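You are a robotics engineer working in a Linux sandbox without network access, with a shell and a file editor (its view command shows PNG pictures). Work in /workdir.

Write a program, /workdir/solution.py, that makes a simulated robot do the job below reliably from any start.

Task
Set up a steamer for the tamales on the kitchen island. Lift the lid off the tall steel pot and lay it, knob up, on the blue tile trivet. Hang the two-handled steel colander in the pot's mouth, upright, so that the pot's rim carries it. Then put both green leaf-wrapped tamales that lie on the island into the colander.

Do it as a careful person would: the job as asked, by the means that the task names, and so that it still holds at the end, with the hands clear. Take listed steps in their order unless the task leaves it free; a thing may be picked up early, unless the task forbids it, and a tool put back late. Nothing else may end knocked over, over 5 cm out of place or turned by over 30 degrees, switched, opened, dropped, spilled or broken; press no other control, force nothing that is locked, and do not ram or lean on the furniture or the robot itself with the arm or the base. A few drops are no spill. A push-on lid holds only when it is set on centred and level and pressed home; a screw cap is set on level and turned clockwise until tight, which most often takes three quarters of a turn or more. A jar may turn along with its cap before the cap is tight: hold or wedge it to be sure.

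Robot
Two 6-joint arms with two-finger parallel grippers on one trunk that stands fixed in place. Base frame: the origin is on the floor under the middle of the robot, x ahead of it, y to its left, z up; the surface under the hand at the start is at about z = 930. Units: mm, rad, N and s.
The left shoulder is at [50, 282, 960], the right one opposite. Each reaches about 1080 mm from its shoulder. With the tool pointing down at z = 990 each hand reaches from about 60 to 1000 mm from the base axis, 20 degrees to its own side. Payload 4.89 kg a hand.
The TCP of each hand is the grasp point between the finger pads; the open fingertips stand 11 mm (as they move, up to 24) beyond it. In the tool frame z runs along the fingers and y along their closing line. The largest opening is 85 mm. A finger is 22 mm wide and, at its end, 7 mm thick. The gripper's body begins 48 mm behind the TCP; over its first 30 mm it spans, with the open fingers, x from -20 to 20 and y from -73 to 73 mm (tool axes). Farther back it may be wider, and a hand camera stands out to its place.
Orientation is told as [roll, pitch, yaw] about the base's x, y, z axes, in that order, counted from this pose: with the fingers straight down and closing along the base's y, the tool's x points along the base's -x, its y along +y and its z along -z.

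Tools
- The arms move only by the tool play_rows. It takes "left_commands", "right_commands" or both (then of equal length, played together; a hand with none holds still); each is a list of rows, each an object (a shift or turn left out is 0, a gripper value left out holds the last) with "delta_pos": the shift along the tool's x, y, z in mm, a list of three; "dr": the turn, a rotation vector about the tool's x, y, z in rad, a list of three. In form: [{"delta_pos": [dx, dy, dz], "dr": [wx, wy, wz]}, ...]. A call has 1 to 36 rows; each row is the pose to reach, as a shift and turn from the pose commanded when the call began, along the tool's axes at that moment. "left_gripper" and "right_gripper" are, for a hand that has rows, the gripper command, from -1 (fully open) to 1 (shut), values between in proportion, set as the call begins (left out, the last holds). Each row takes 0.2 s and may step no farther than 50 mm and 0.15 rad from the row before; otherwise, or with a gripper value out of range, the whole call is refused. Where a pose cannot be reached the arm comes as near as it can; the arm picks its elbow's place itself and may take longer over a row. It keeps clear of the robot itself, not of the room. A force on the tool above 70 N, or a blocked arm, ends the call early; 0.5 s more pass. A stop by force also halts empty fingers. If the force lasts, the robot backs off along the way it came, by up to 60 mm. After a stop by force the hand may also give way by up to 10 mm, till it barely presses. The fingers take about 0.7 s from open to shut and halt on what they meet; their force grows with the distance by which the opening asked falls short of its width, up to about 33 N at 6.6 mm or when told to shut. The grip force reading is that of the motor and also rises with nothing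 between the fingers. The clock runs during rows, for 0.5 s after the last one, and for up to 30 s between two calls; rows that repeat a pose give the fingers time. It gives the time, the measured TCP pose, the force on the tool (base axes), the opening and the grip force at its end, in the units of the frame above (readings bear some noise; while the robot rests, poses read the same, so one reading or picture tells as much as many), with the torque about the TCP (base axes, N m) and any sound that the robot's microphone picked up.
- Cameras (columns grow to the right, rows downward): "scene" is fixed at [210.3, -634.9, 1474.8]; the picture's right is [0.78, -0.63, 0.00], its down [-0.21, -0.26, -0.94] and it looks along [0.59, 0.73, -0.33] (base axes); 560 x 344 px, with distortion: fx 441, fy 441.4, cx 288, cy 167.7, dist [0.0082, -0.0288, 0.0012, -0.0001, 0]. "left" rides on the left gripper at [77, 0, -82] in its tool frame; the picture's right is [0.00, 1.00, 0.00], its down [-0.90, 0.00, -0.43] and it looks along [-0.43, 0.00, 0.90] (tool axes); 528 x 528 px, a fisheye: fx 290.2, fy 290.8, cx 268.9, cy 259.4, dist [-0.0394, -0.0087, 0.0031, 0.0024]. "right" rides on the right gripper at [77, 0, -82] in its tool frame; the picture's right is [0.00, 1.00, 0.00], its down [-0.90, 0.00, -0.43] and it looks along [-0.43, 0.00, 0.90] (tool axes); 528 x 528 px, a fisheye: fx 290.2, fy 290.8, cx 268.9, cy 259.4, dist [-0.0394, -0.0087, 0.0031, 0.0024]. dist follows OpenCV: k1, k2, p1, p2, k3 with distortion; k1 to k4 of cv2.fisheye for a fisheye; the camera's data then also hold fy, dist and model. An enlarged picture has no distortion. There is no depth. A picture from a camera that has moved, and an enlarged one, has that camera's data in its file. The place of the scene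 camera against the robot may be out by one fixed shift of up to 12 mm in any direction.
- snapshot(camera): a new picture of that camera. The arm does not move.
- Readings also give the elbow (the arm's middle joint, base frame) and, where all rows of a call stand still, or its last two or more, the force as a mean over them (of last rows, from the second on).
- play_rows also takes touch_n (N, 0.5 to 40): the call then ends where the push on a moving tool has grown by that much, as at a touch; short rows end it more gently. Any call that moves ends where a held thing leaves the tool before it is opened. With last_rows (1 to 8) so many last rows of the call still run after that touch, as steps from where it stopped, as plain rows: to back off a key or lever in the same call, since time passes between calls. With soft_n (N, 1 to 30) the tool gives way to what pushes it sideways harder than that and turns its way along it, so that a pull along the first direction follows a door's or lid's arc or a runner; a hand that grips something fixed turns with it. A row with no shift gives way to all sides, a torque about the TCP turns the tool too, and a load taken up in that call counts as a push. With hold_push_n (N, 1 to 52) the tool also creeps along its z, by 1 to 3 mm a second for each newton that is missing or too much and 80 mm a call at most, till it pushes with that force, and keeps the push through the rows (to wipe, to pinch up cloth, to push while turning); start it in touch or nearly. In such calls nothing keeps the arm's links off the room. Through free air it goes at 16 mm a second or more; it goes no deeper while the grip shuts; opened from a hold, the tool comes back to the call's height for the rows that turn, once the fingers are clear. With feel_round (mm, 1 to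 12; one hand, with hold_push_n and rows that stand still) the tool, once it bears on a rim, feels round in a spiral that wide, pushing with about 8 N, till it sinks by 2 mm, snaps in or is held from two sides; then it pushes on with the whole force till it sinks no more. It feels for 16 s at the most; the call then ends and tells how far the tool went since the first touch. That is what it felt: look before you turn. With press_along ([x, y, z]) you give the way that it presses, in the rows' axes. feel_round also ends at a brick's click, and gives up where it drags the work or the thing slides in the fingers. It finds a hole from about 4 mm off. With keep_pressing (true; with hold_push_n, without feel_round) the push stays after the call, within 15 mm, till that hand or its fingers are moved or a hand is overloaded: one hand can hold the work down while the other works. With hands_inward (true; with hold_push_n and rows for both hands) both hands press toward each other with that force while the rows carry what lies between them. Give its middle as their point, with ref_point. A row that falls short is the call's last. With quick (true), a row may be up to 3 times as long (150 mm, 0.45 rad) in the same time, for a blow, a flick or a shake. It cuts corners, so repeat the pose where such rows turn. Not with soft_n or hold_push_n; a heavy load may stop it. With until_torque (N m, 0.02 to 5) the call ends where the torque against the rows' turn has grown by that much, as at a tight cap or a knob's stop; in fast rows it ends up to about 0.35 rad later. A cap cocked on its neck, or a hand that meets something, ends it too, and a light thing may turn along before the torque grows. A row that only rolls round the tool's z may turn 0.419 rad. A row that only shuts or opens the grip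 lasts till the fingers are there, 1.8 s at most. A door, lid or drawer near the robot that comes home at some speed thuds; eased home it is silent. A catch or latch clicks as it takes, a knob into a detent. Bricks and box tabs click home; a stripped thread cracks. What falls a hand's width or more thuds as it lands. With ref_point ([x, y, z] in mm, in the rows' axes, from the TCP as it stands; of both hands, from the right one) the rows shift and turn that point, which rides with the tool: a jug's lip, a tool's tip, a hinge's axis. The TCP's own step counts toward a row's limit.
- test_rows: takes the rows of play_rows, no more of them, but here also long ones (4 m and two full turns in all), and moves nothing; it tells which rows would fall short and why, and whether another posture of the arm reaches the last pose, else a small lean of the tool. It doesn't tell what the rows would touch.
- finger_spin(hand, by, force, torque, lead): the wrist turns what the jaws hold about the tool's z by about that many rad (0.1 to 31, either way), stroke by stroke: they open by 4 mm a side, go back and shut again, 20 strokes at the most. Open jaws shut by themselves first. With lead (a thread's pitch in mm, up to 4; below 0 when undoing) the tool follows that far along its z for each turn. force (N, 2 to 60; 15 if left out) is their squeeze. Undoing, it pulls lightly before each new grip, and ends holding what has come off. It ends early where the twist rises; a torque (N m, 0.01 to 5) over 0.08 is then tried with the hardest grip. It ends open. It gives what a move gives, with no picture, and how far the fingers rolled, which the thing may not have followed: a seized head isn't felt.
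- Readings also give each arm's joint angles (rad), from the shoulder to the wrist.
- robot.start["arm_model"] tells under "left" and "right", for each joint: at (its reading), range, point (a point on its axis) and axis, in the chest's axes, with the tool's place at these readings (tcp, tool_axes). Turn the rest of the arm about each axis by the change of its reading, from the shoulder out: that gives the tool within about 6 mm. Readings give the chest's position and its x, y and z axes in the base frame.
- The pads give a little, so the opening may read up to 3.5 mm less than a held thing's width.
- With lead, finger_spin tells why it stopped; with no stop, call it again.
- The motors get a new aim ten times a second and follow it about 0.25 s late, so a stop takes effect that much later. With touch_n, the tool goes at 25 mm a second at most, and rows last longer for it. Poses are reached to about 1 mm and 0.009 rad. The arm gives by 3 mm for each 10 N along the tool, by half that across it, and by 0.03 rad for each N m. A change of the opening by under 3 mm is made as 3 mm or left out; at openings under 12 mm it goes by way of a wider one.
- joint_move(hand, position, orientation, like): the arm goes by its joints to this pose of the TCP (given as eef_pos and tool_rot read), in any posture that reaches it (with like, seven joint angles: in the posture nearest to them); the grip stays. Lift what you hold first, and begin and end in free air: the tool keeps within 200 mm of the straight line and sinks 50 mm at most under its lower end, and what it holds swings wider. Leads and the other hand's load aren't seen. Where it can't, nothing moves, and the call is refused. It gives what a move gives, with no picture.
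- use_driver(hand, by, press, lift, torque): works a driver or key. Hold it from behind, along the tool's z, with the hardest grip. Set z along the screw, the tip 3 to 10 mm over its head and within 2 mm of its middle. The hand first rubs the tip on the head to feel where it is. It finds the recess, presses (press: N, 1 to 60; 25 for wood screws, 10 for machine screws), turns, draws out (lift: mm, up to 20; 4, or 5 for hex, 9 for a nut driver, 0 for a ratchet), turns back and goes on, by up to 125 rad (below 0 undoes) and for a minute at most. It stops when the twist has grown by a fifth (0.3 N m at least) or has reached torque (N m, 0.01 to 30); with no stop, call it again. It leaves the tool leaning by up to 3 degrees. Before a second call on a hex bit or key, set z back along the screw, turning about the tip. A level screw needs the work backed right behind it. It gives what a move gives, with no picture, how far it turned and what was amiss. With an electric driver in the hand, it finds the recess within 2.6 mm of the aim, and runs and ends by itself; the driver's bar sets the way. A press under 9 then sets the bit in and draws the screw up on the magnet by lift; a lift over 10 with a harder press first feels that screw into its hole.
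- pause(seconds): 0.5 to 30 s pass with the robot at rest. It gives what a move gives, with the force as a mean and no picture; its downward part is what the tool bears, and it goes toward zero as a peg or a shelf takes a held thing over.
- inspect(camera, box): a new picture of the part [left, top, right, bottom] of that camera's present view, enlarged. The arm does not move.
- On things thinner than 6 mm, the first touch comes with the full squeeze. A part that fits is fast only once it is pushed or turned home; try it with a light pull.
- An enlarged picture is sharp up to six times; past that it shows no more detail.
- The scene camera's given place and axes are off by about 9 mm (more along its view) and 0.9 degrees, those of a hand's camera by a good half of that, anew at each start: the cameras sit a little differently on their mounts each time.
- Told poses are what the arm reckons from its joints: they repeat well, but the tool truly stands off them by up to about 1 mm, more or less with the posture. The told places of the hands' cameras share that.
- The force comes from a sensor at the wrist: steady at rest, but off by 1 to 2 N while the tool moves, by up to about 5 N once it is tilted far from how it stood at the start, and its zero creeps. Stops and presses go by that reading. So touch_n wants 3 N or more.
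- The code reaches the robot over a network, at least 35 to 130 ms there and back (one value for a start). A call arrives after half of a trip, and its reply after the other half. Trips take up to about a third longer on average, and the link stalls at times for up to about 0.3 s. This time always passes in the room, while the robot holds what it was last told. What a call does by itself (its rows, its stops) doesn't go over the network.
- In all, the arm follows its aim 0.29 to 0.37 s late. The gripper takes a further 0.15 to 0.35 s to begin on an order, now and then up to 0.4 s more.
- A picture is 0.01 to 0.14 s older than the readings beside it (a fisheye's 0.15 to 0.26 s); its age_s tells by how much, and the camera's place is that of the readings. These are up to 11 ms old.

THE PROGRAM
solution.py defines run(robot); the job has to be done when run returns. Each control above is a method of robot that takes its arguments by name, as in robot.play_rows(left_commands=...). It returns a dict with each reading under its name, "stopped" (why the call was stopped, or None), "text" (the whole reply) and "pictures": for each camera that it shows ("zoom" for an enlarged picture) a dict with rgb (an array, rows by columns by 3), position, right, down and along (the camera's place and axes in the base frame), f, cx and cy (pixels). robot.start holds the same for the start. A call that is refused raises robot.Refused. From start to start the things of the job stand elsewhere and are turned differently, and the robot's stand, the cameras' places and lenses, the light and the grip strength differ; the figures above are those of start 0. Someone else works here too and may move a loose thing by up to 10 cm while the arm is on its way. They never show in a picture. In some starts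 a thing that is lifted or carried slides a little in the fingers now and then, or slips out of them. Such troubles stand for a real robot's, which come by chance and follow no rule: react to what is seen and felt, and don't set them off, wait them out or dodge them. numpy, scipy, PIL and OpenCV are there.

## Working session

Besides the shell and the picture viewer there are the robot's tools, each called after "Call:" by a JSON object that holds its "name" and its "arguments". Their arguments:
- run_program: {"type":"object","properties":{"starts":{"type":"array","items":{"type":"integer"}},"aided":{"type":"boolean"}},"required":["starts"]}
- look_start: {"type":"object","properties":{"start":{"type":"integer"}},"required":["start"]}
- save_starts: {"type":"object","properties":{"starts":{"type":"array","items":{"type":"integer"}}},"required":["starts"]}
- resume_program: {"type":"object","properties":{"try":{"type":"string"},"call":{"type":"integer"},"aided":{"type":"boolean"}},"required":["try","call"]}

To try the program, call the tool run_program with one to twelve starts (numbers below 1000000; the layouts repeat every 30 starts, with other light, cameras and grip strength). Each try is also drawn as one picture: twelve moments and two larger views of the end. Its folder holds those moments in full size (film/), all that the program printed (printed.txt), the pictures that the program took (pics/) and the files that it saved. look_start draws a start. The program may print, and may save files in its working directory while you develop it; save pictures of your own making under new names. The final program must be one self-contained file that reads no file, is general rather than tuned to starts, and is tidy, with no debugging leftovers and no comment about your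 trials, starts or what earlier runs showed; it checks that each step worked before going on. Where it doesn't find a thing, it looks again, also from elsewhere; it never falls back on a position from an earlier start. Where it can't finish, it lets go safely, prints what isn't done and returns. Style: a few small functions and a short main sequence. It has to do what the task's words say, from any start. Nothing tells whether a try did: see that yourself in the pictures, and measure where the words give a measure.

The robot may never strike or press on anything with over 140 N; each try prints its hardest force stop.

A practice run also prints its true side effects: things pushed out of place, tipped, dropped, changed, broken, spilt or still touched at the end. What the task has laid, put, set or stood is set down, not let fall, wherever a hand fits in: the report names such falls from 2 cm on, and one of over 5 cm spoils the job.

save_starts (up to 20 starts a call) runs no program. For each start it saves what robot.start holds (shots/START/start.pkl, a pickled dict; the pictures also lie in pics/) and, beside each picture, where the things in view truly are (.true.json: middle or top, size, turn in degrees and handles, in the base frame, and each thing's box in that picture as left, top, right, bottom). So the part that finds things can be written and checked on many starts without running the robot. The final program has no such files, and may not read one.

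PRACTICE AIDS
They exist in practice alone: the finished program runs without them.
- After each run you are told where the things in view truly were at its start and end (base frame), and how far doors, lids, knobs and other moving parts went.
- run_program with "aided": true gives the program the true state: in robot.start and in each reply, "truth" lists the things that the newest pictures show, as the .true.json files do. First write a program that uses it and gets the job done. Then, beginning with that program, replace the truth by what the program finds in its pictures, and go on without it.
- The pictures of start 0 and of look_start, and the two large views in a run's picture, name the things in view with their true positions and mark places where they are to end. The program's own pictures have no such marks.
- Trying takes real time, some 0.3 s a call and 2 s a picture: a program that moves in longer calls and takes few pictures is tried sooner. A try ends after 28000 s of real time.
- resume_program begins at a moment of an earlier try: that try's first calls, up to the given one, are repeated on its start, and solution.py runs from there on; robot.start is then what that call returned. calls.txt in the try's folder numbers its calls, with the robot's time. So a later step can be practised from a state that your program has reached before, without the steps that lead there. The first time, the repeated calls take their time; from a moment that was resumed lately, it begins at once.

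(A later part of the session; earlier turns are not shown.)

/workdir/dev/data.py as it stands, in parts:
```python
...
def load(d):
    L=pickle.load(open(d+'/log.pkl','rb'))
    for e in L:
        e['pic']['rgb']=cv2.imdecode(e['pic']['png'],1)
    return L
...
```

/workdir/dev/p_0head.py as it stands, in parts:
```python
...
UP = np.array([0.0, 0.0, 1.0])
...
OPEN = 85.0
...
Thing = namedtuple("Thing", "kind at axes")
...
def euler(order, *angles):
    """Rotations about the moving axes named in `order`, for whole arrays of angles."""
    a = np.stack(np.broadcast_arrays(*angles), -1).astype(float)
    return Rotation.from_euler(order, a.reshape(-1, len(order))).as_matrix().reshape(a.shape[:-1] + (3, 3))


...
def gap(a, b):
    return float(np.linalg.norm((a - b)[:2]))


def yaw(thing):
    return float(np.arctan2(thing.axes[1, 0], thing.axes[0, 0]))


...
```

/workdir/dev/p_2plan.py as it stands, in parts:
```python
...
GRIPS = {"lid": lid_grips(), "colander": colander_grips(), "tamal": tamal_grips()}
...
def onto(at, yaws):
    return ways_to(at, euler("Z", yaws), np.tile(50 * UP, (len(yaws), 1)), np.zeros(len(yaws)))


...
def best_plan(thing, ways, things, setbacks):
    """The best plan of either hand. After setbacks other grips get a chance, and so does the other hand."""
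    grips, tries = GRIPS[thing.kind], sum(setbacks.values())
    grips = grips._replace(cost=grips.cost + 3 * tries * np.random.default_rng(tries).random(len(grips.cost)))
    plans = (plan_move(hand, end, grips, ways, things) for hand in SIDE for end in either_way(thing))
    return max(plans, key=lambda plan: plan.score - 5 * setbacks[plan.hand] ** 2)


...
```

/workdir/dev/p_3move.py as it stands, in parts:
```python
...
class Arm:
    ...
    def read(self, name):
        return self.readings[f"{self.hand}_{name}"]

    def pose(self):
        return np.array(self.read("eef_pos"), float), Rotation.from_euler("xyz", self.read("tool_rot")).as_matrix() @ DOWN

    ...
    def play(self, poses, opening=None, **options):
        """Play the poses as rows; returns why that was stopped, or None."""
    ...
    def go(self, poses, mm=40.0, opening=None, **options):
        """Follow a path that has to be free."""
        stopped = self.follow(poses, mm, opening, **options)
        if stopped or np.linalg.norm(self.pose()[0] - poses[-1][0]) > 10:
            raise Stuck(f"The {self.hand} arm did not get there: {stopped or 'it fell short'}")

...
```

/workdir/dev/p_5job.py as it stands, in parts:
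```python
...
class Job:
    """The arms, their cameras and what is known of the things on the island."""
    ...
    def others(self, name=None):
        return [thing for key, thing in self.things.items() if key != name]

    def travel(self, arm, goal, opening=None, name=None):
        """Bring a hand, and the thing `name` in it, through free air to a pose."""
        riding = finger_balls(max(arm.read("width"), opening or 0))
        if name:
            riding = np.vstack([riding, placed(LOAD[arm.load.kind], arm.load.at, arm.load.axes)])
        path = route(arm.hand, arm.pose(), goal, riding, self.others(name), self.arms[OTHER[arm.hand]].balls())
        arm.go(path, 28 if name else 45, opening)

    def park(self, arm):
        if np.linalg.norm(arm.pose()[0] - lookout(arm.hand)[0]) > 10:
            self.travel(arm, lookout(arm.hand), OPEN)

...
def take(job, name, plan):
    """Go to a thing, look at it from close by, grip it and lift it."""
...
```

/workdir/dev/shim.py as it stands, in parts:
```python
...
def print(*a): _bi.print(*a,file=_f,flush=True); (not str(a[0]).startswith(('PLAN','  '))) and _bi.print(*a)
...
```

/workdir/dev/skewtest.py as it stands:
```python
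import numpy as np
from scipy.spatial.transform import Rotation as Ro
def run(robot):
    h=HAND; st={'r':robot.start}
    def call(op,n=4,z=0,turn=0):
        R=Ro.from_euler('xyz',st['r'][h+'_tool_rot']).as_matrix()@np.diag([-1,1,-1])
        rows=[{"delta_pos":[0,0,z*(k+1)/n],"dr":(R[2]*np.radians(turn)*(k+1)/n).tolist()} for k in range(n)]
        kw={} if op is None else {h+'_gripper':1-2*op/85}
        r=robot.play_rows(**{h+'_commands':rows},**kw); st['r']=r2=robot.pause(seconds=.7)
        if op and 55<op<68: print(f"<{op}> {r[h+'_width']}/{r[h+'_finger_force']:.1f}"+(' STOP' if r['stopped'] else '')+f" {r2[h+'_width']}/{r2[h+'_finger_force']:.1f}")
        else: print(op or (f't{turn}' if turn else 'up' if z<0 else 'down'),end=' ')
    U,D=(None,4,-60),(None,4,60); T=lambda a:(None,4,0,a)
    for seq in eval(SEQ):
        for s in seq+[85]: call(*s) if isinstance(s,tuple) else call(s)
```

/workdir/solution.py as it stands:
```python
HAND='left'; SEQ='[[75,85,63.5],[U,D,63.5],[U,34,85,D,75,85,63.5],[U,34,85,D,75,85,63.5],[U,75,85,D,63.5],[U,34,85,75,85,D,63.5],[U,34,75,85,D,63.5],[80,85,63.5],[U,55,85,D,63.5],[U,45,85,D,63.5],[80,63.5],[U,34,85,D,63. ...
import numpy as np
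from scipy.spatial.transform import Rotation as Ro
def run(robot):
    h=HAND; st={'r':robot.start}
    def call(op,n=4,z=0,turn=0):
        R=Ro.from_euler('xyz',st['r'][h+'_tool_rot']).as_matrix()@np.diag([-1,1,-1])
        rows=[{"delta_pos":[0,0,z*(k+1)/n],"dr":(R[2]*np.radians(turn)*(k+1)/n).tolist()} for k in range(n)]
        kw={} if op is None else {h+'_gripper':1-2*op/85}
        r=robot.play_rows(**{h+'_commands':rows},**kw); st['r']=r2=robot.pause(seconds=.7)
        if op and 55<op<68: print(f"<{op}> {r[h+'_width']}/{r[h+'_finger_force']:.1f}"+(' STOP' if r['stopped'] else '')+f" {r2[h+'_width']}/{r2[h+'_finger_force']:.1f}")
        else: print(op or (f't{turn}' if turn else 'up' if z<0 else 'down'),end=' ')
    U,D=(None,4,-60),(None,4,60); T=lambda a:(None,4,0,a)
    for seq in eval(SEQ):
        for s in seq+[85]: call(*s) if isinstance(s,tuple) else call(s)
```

```bash
cd /workdir
cat > /tmp/dur.py <<'E'
import pickle,sys,glob,os,numpy as np
for d in sorted(glob.glob('runs/019*')+glob.glob('runs/013*')):
    C=pickle.load(open(d+'/calls.pkl','rb')); out=[];net=[]
    for a,b in zip(C,C[1:]):
        if not(a['fresh'] and b['fresh']): continue
        dt=b['now']['clock']-a['now']['clock']
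        for h in('left','right'):
            g=b['kw'].get(h+'_gripper')
            if g is not None and dt<3.2 and a['name']=='play_rows': out.append(f"{h[0]}{a['now'][h+'_width']:.0f}>{(1-g)*42.5:.0f}:{dt:.1f}")
        if b['name']=='pause' and a['name']=='play_rows': net.append(dt)
    print(d[5:],f'pause {np.mean(net):.2f}',' '.join(out[:7]))
E
python3 /tmp/dur.py
```

```text
013_start0 pause 1.10 l37>62:2.0 l6>34:3.1 l67>64:2.4 l63>80:2.0 r67>64:1.8 r66>80:2.0 l68>64:2.0
013_start12 pause 1.04 l37>62:2.1 l6>34:2.7 l85>85:2.8 l85>85:2.6 l68>64:1.9 l66>60:1.8 l64>80:1.8
013_start2 pause 1.10 l37>62:2.0 l44>44:2.3 l7>34:3.0 l85>85:1.0 l67>64:1.5 l64>60:2.0 l62>80:2.1
013_start45 pause 1.04 r36>62:2.0 l7>34:3.0 r67>64:1.7 r64>80:1.9 r67>64:1.6 r64>60:1.7 r62>80:1.9
013_start5 pause 1.04 l75>75:2.7 l36>62:1.9 l85>85:1.9 r6>34:1.8 l67>64:1.9 l65>80:2.1 r85>85:2.1
013_start7 pause 1.12 l36>62:2.0 l5>34:2.0 l68>64:1.9 l66>60:1.8 l64>80:2.0 r68>64:2.6 r66>60:1.8
019_start31 pause 1.11 l75>75:2.6 l36>62:2.2 l85>85:1.2 l7>34:3.1 l85>85:1.1 r67>80:2.0 r85>85:1.8
019_start33 pause 1.05 l36>62:2.1 l7>34:2.1 l85>85:2.3 l64>60:1.6 l59>80:1.9 l85>85:2.1 r85>85:1.0
019_start34 pause 1.07 l75>75:2.5 l36>62:1.9 l85>85:2.1 l8>34:3.0 l65>80:2.1 r66>80:1.9 l62>80:2.1
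019_start36 pause 1.06 l36>62:2.1 r5>34:2.9 r66>80:1.9 r66>80:1.9
019_start38 pause 1.10 r37>62:1.9 r7>34:3.1 r66>80:2.0
019_start39 pause 2.01 l36>62:2.2 l6>34:2.2 l66>80:2.0 r85>85:1.0 r63>80:1.8 r85>85:1.6 l62>80:2.0
019_start40 pause 1.03 l36>62:1.9 l5>34:2.1 l85>85:3.1 l66>80:1.8 r68>80:1.7 l66>80:1.9
019_start41 pause 1.06 r75>75:2.1 r37>62:1.9 r6>34:1.9 r65>80:1.9 r65>80:1.9
019_start43 pause 2.07 l75>75:2.1 l36>62:2.0 l85>85:1.1 l6>34:1.8 l85>85:2.4 l66>80:1.9 l85>85:3.1
019_start44 pause 1.12 l36>62:2.1 l7>34:2.7 l66>80:1.9 r64>60:1.5 r85>85:2.7 r85>85:2.2 r65>60:2.1
019_start46 pause 1.05 l75>75:2.3 l37>62:2.1 l85>85:1.1 l8>34:2.1 l66>80:1.9 r66>80:1.9
019_start47 pause 1.05 l75>75:2.3 l36>62:2.0 l85>85:1.4 l6>34:1.9 l85>85:2.8 l66>80:2.0 l66>80:1.9
```

```bash
cd /workdir && (echo "HAND='left'; SEQ='[[67.2,63.5]]+[[U,x,85,D,67.2,63.5] for x in (34,20,50,34,60,40,10)]'"; cat dev/skewtest.py) > solution.py
```

```text
(no output)
```

Call:
{"name": "resume_program", "arguments": {"try": "019_start33", "call": 74}}

```text
start 33: the program ran to its end; ended at 313 s after 104 calls; force stops 0; side effects: tamal broken; picture: runs/042_start33/film.png
truly, at the start (base frame, mm): stock pot lid middle [889.0, 80.0, 1123.0], turned 86.0 degrees; tile trivet middle [889.0, 361.0, 934.0], turned -23.0 degrees; colander middle [487.0, 78.0, 992.0], turned -70.0 degrees; stock pot middle [889.0, 80.0, 1016.0], turned 86.0 degrees; leaf-wrapped tamal middle [473.0, -198.0, 944.0], turned -166.0 degrees; leaf-wrapped tamal middle [808.0, -157.0, 944.0], turned -87.0 degrees
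truly, at the end (base frame, mm): stock pot lid middle [885.0, 360.0, 965.0], turned 82.0 degrees; tile trivet middle [889.0, 361.0, 934.0], turned -23.0 degrees; colander middle [889.0, 82.0, 1087.0], turned -109.0 degrees; stock pot middle [889.0, 81.0, 1016.0], turned 86.0 degrees; leaf-wrapped tamal middle [474.0, -198.0, 944.0], turned -166.0 degrees; leaf-wrapped tamal middle [808.0, -157.0, 944.0], turned -87.0 degrees
<67.2> 66.7/4.1 66.7/4.0
<63.5> 64.8/9.7 65.1/9.2
85 up 34 85 down <67.2> 68.0/2.3 68.0/1.9
<63.5> 64.8/8.3 64.8/8.1
85 up 20 85 down <67.2> 68.0/2.8 68.0/2.3
<63.5> 64.0/1.1 STOP 64.0/1.9
85 up 50 85 down <67.2> 67.2/0.1 67.2/0.1
<63.5> 63.7/1.6 63.7/1.4
85 up 34 85 down <67.2> 67.2/0.1 67.2/0.0
<63.5> 63.7/1.3 63.7/1.9
85 up <60> 60.5/0.0 60.5/0.1
85 down <67.2> 67.2/0.1 67.2/0.1
<63.5> 63.7/1.4 63.7/1.3
85 up 40 85 down <67.2> 67.2/0.1 67.2/0.0
<63.5> 62.9/3.1 62.9/3.0
85 up 10 85 down <67.2> 67.2/0.0 67.2/0.2
<63.5> 62.9/3.6 62.9/3.6
85
```

```bash
cd /workdir && cat > dev/many.py <<'E'
def truth_things(T):
    W={}
    for n,t in enumerate(T):
        k={'stock pot':('pot',86),'stock pot lid':('lid',21),'colander':('colander',62.5),'tile trivet':('trivet',4),'leaf-wrapped tamal':('tamal',0),'block of cheese':('block',0)}.get(t['name'])
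        if k: W[k[0]+str(n)]=Thing(k[0],np.array(t['centre'],float)+k[1]*UP,euler('Z',np.radians(t.get('yaw',0))))
    return W
def run(robot):
    job=Job(robot); job.things=truth_things(robot.start['truth'])
    for arm in job.arms.values(): job.park(arm)
    T=robot.snapshot(camera='scene')['truth']; job.things=truth_things(T)
    rng=np.random.default_rng(1)
    for name in sorted((k for k in job.things if 'tamal' in k),key=lambda k:job.things[k].at[0])[:NT]:
        th=job.things[name]; G=GRIPS['tamal']; G=G._replace(cost=G.cost*5)
        plan=best_plan(th,onto(th.at,yaw(th)+np.array([0,np.pi])),job.others(name),Counter()) 
        if not plan.put: print('no plan'); continue
        arm=job.arms[plan.hand]
        try: job.travel(arm,plan.take[0],OPEN)
        except Stuck as e: print(e); continue
        now=min((t for t in truth_things(robot.snapshot(camera=plan.hand)['truth']).values() if t.kind=='tamal'),key=lambda t:gap(t.at,th.at))
        if gap(now.at,th.at)>5: print('moved'); job.park(arm); continue
        arm.play([arm.pose()],0.0); arm.play([arm.pose()]); out=[f"{plan.hand[0]} S{arm.read('finger_force'):.0f}"]
        for k in range(N):
            arm.play([arm.pose()],float(rng.uniform(10,60))); arm.play([arm.pose()],OPEN)
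            arm.go([plan.take[1]],25); bad=False
            for ask in ASKS[k%len(ASKS)]:
                s=arm.play([arm.pose()],ask); w0=arm.read('width'); arm.play([arm.pose()]); w,f=arm.read('width'),arm.read('finger_force')
                bad=bad or bool(s) or abs(w-w0)>1.5 or (f<3 and ask<66)
                out.append(f"{w:.1f}/{f:.0f}"+('!' if bad else ''))
            arm.play([arm.pose()],OPEN); arm.go([plan.take[0]],25)
            if bad: break
        print(' '.join(out)); job.park(arm)
E
cat > dev/mk_many.sh <<'E'
cd /workdir/dev; (cat p_0head.py p_1arm.py p_2plan.py p_3move.py; sed -n '1,/def snap/p' p_5job.py | head -n -1; echo "$1"; cat many.py) > ../solution.py; python3 -m py_compile ../solution.py
E
bash dev/mk_many.sh "NT=1; N=12; ASKS=[(63.5,)]"
```

```text
(no output)
```

Call:
{"name": "run_program", "arguments": {"starts": [33,34,40,43,47,44,60,61,62,63,64,65], "aided": true}}

```text
start 33: the program ran to its end; ended at 45 s after 17 calls; force stops 0; side effects: tamal broken; picture: runs/043_start33/film.png
truly, at the start (base frame, mm): stock pot lid middle [889.0, 80.0, 1123.0], turned 86.0 degrees; tile trivet middle [889.0, 361.0, 934.0], turned -23.0 degrees; colander middle [487.0, 78.0, 992.0], turned -70.0 degrees; stock pot middle [889.0, 80.0, 1016.0], turned 86.0 degrees; leaf-wrapped tamal middle [473.0, -198.0, 944.0], turned -166.0 degrees; leaf-wrapped tamal middle [808.0, -157.0, 944.0], turned -87.0 degrees
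truly, at the end (base frame, mm): stock pot lid middle [889.0, 80.0, 1123.0], turned 86.0 degrees; tile trivet middle [889.0, 361.0, 934.0], turned -23.0 degrees; colander middle [487.0, 78.0, 992.0], turned -70.0 degrees; stock pot middle [889.0, 80.0, 1016.0], turned 86.0 degrees; leaf-wrapped tamal middle [473.0, -197.0, 944.0], turned -166.0 degrees; leaf-wrapped tamal middle [808.0, -157.0, 944.0], turned -87.0 degrees
l S31 63.7/0!

start 34: the program ran to its end; ended at 50 s after 29 calls; force stops 0; side effects: tamal broken; picture: runs/043_start34/film.png
truly, at the start (base frame, mm): stock pot lid middle [916.0, 86.0, 1123.0], turned 172.0 degrees; tile trivet middle [937.0, 350.0, 934.0], turned -111.0 degrees; colander middle [573.0, 45.0, 992.0], turned 176.0 degrees; stock pot middle [916.0, 86.0, 1016.0], turned 172.0 degrees; leaf-wrapped tamal middle [493.0, -282.0, 944.0], turned 56.0 degrees; leaf-wrapped tamal middle [936.0, -262.0, 944.0], turned 1.0 degrees
truly, at the end (base frame, mm): stock pot lid middle [916.0, 86.0, 1123.0], turned 172.0 degrees; tile trivet middle [937.0, 350.0, 934.0], turned -111.0 degrees; colander middle [573.0, 45.0, 992.0], turned 176.0 degrees; stock pot middle [916.0, 86.0, 1016.0], turned 172.0 degrees; leaf-wrapped tamal middle [494.0, -281.0, 944.0], turned 56.0 degrees; leaf-wrapped tamal middle [936.0, -262.0, 944.0], turned 1.0 degrees
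r S22 65.3/11 65.3/10 64.3/0!

start 40: the program ran to its end; ended at 146 s after 94 calls; force stops 0; side effects: none; picture: runs/043_start40/film.png
truly, at the start (base frame, mm): stock pot lid middle [921.0, 72.0, 1123.0], turned -94.0 degrees; tile trivet middle [810.0, 383.0, 934.0], turned -78.0 degrees; colander middle [518.0, -39.0, 992.0], turned 86.0 degrees; stock pot middle [921.0, 72.0, 1016.0], turned -94.0 degrees; leaf-wrapped tamal middle [525.0, -313.0, 944.0], turned 161.0 degrees; leaf-wrapped tamal middle [1022.0, -283.0, 944.0], turned 0.0 degrees; block of cheese middle [530.0, 243.0, 950.0]
truly, at the end (base frame, mm): stock pot lid middle [921.0, 72.0, 1123.0], turned -94.0 degrees; tile trivet middle [810.0, 383.0, 934.0], turned -78.0 degrees; colander middle [518.0, -39.0, 992.0], turned 86.0 degrees; stock pot middle [921.0, 72.0, 1016.0], turned -94.0 degrees; leaf-wrapped tamal middle [528.0, -314.0, 944.0], turned 161.0 degrees; leaf-wrapped tamal middle [1022.0, -283.0, 944.0], turned 0.0 degrees
r S36 65.7/10 65.7/9 65.7/10 66.0/10 65.7/8 65.7/9 65.7/9 65.7/11 65.7/9 65.7/10 65.7/9 65.7/9

start 43: the program ran to its end; ended at 146 s after 94 calls; force stops 0; side effects: none; picture: runs/043_start43/film.png
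truly, at the start (base frame, mm): stock pot lid middle [850.0, 158.0, 1123.0], turned 178.0 degrees; tile trivet middle [837.0, 445.0, 934.0], turned 133.0 degrees; colander middle [513.0, 209.0, 992.0], turned 90.0 degrees; stock pot middle [850.0, 158.0, 1016.0], turned 178.0 degrees; leaf-wrapped tamal middle [552.0, -155.0, 944.0], turned 2.0 degrees; leaf-wrapped tamal middle [740.0, -188.0, 944.0], turned 12.0 degrees
truly, at the end (base frame, mm): stock pot lid middle [850.0, 158.0, 1123.0], turned 178.0 degrees; tile trivet middle [837.0, 445.0, 934.0], turned 133.0 degrees; colander middle [513.0, 209.0, 992.0], turned 90.0 degrees; stock pot middle [850.0, 158.0, 1016.0], turned 178.0 degrees; leaf-wrapped tamal middle [556.0, -155.0, 944.0], turned 2.0 degrees; leaf-wrapped tamal middle [740.0, -188.0, 944.0], turned 12.0 degrees
l S34 66.0/8 65.6/9 66.0/7 66.0/7 65.6/9 65.6/9 65.6/9 65.6/9 65.6/9 65.6/10 65.6/9 65.6/9

start 47: the program ran to its end; ended at 144 s after 94 calls; force stops 0; side effects: none; picture: runs/043_start47/film.png
truly, at the start (base frame, mm): stock pot lid middle [957.0, 163.0, 1123.0], turned -166.0 degrees; tile trivet middle [845.0, 418.0, 934.0], turned 100.0 degrees; colander middle [501.0, 172.0, 992.0], turned 117.0 degrees; stock pot middle [957.0, 163.0, 1016.0], turned -166.0 degrees; leaf-wrapped tamal middle [553.0, -169.0, 944.0], turned -8.0 degrees; leaf-wrapped tamal middle [682.0, -273.0, 944.0], turned -81.0 degrees
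truly, at the end (base frame, mm): stock pot lid middle [957.0, 163.0, 1123.0], turned -166.0 degrees; tile trivet middle [845.0, 418.0, 934.0], turned 100.0 degrees; colander middle [501.0, 172.0, 992.0], turned 117.0 degrees; stock pot middle [957.0, 163.0, 1016.0], turned -166.0 degrees; leaf-wrapped tamal middle [556.0, -169.0, 944.0], turned -8.0 degrees; leaf-wrapped tamal middle [682.0, -273.0, 944.0], turned -81.0 degrees
l S32 66.0/7 66.0/7 65.6/9 65.6/9 66.0/7 65.6/9 65.6/9 66.0/8 66.0/8 65.6/8 65.6/9 65.6/9

start 44: the program ran to its end; ended at 74 s after 38 calls; force stops 0; side effects: tamal broken; picture: runs/043_start44/film.png
truly, at the start (base frame, mm): stock pot lid middle [906.0, 41.0, 1123.0], turned 175.0 degrees; tile trivet middle [827.0, 385.0, 934.0], turned 51.0 degrees; colander middle [511.0, 20.0, 992.0], turned 90.0 degrees; stock pot middle [906.0, 41.0, 1016.0], turned 175.0 degrees; leaf-wrapped tamal middle [646.0, -232.0, 944.0], turned 139.0 degrees; leaf-wrapped tamal middle [1018.0, -167.0, 944.0], turned -57.0 degrees
truly, at the end (base frame, mm): stock pot lid middle [906.0, 41.0, 1123.0], turned 175.0 degrees; tile trivet middle [827.0, 385.0, 934.0], turned 51.0 degrees; colander middle [511.0, 20.0, 992.0], turned 90.0 degrees; stock pot middle [906.0, 41.0, 1016.0], turned 175.0 degrees; leaf-wrapped tamal middle [647.0, -232.0, 944.0], turned 139.0 degrees; leaf-wrapped tamal middle [1018.0, -167.0, 944.0], turned -57.0 degrees
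r S24 65.2/10 65.2/10 65.2/10 63.6/1!

start 60: the program ran to its end; ended at 143 s after 92 calls; force stops 0; side effects: none; picture: runs/043_start60/film.png
truly, at the start (base frame, mm): stock pot lid middle [935.0, 117.0, 1123.0], turned 151.0 degrees; tile trivet middle [959.0, 465.0, 934.0], turned -104.0 degrees; colander middle [567.0, 242.0, 992.0], turned -93.0 degrees; stock pot middle [935.0, 117.0, 1016.0], turned 151.0 degrees; leaf-wrapped tamal middle [688.0, -66.0, 944.0], turned -102.0 degrees; leaf-wrapped tamal middle [963.0, -205.0, 944.0], turned 55.0 degrees
truly, at the end (base frame, mm): stock pot lid middle [935.0, 117.0, 1123.0], turned 151.0 degrees; tile trivet middle [959.0, 465.0, 934.0], turned -104.0 degrees; colander middle [567.0, 242.0, 992.0], turned -93.0 degrees; stock pot middle [935.0, 117.0, 1016.0], turned 151.0 degrees; leaf-wrapped tamal middle [688.0, -64.0, 944.0], turned -102.0 degrees; leaf-wrapped tamal middle [963.0, -205.0, 944.0], turned 55.0 degrees
r S13 66.9/8 66.6/8 66.9/8 66.6/7 66.6/8 66.6/8 66.6/7 66.6/7 66.6/8 66.6/8 66.6/8 66.6/8

start 61: the program ran to its end; ended at 143 s after 92 calls; force stops 0; side effects: none; picture: runs/043_start61/film.png
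truly, at the start (base frame, mm): stock pot lid middle [909.0, 67.0, 1123.0], turned -100.0 degrees; tile trivet middle [803.0, 373.0, 934.0], turned 147.0 degrees; colander middle [551.0, 80.0, 992.0], turned 84.0 degrees; stock pot middle [909.0, 67.0, 1016.0], turned -100.0 degrees; leaf-wrapped tamal middle [768.0, -266.0, 944.0], turned 102.0 degrees; leaf-wrapped tamal middle [1014.0, -179.0, 944.0], turned -174.0 degrees
truly, at the end (base frame, mm): stock pot lid middle [909.0, 67.0, 1123.0], turned -100.0 degrees; tile trivet middle [803.0, 373.0, 934.0], turned 147.0 degrees; colander middle [551.0, 80.0, 992.0], turned 84.0 degrees; stock pot middle [909.0, 67.0, 1016.0], turned -100.0 degrees; leaf-wrapped tamal middle [769.0, -269.0, 944.0], turned 102.0 degrees; leaf-wrapped tamal middle [1014.0, -179.0, 944.0], turned -174.0 degrees
r S27 65.7/8 65.7/8 65.7/9 65.7/8 65.7/9 65.7/8 65.7/8 65.7/8 65.2/9 65.7/8 65.7/7 65.7/8

start 62: the program ran to its end; ended at 147 s after 92 calls; force stops 0; side effects: none; picture: runs/043_start62/film.png
truly, at the start (base frame, mm): stock pot lid middle [878.0, -12.0, 1123.0], turned 108.0 degrees; tile trivet middle [806.0, 311.0, 934.0], turned 115.0 degrees; colander middle [516.0, 24.0, 992.0], turned 13.0 degrees; stock pot middle [878.0, -12.0, 1016.0], turned 108.0 degrees; leaf-wrapped tamal middle [546.0, -298.0, 944.0], turned 100.0 degrees; leaf-wrapped tamal middle [788.0, -363.0, 944.0], turned -5.0 degrees
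truly, at the end (base frame, mm): stock pot lid middle [878.0, -12.0, 1123.0], turned 108.0 degrees; tile trivet middle [806.0, 311.0, 934.0], turned 115.0 degrees; colander middle [516.0, 24.0, 992.0], turned 13.0 degrees; stock pot middle [878.0, -12.0, 1016.0], turned 108.0 degrees; leaf-wrapped tamal middle [547.0, -300.0, 944.0], turned 100.0 degrees; leaf-wrapped tamal middle [788.0, -363.0, 944.0], turned -5.0 degrees
r S21 66.0/7 66.0/6 66.0/7 66.0/7 66.0/7 66.0/6 66.0/7 66.0/7 66.0/6 66.0/6 66.0/7 66.0/6

start 63: the program ran to its end; ended at 54 s after 24 calls; force stops 0; side effects: tamal broken; picture: runs/043_start63/film.png
truly, at the start (base frame, mm): stock pot lid middle [889.0, 80.0, 1123.0], turned 86.0 degrees; tile trivet middle [889.0, 361.0, 934.0], turned -23.0 degrees; colander middle [487.0, 78.0, 992.0], turned -70.0 degrees; stock pot middle [889.0, 80.0, 1016.0], turned 86.0 degrees; leaf-wrapped tamal middle [473.0, -198.0, 944.0], turned -166.0 degrees; leaf-wrapped tamal middle [808.0, -157.0, 944.0], turned -87.0 degrees
truly, at the end (base frame, mm): stock pot lid middle [889.0, 80.0, 1123.0], turned 86.0 degrees; tile trivet middle [889.0, 361.0, 934.0], turned -23.0 degrees; colander middle [487.0, 78.0, 992.0], turned -70.0 degrees; stock pot middle [889.0, 80.0, 1016.0], turned 86.0 degrees; leaf-wrapped tamal middle [474.0, -198.0, 944.0], turned -166.0 degrees; leaf-wrapped tamal middle [808.0, -157.0, 944.0], turned -87.0 degrees
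l S22 65.5/11 63.9/1!

start 64: the program ran to its end; ended at 135 s after 92 calls; force stops 0; side effects: none; picture: runs/043_start64/film.png
truly, at the start (base frame, mm): stock pot lid middle [916.0, 86.0, 1123.0], turned 172.0 degrees; tile trivet middle [937.0, 350.0, 934.0], turned -111.0 degrees; colander middle [573.0, 45.0, 992.0], turned 176.0 degrees; stock pot middle [916.0, 86.0, 1016.0], turned 172.0 degrees; leaf-wrapped tamal middle [493.0, -282.0, 944.0], turned 56.0 degrees; leaf-wrapped tamal middle [936.0, -262.0, 944.0], turned 1.0 degrees
truly, at the end (base frame, mm): stock pot lid middle [916.0, 86.0, 1123.0], turned 172.0 degrees; tile trivet middle [937.0, 350.0, 934.0], turned -111.0 degrees; colander middle [573.0, 45.0, 992.0], turned 176.0 degrees; stock pot middle [916.0, 86.0, 1016.0], turned 172.0 degrees; leaf-wrapped tamal middle [495.0, -279.0, 944.0], turned 56.0 degrees; leaf-wrapped tamal middle [936.0, -262.0, 944.0], turned 1.0 degrees
r S24 66.1/8 66.1/8 66.1/8 66.1/8 66.1/8 66.1/8 66.1/7 66.1/7 66.1/9 66.1/8 66.1/8 66.1/7

start 65: the program ran to its end; ended at 139 s after 92 calls; force stops 0; side effects: none; picture: runs/043_start65/film.png
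truly, at the start (base frame, mm): stock pot lid middle [778.0, 0.0, 1123.0], turned -1.0 degrees; tile trivet middle [837.0, 351.0, 934.0], turned -122.0 degrees; colander middle [480.0, 20.0, 992.0], turned 90.0 degrees; stock pot middle [778.0, 0.0, 1016.0], turned -1.0 degrees; leaf-wrapped tamal middle [485.0, -302.0, 944.0], turned -72.0 degrees; leaf-wrapped tamal middle [710.0, -251.0, 944.0], turned -17.0 degrees; block of cheese middle [450.0, 320.0, 950.0]
truly, at the end (base frame, mm): stock pot lid middle [778.0, 0.0, 1123.0], turned -1.0 degrees; tile trivet middle [837.0, 351.0, 934.0], turned -122.0 degrees; colander middle [480.0, 20.0, 992.0], turned 90.0 degrees; stock pot middle [778.0, 0.0, 1016.0], turned -1.0 degrees; leaf-wrapped tamal middle [487.0, -305.0, 944.0], turned -72.0 degrees; leaf-wrapped tamal middle [710.0, -251.0, 944.0], turned -17.0 degrees
l S31 65.6/8 66.0/9 65.6/9 65.6/8 65.6/9 65.6/9 65.6/8 65.6/8 65.6/8 66.0/8 65.6/9 66.4/7
```

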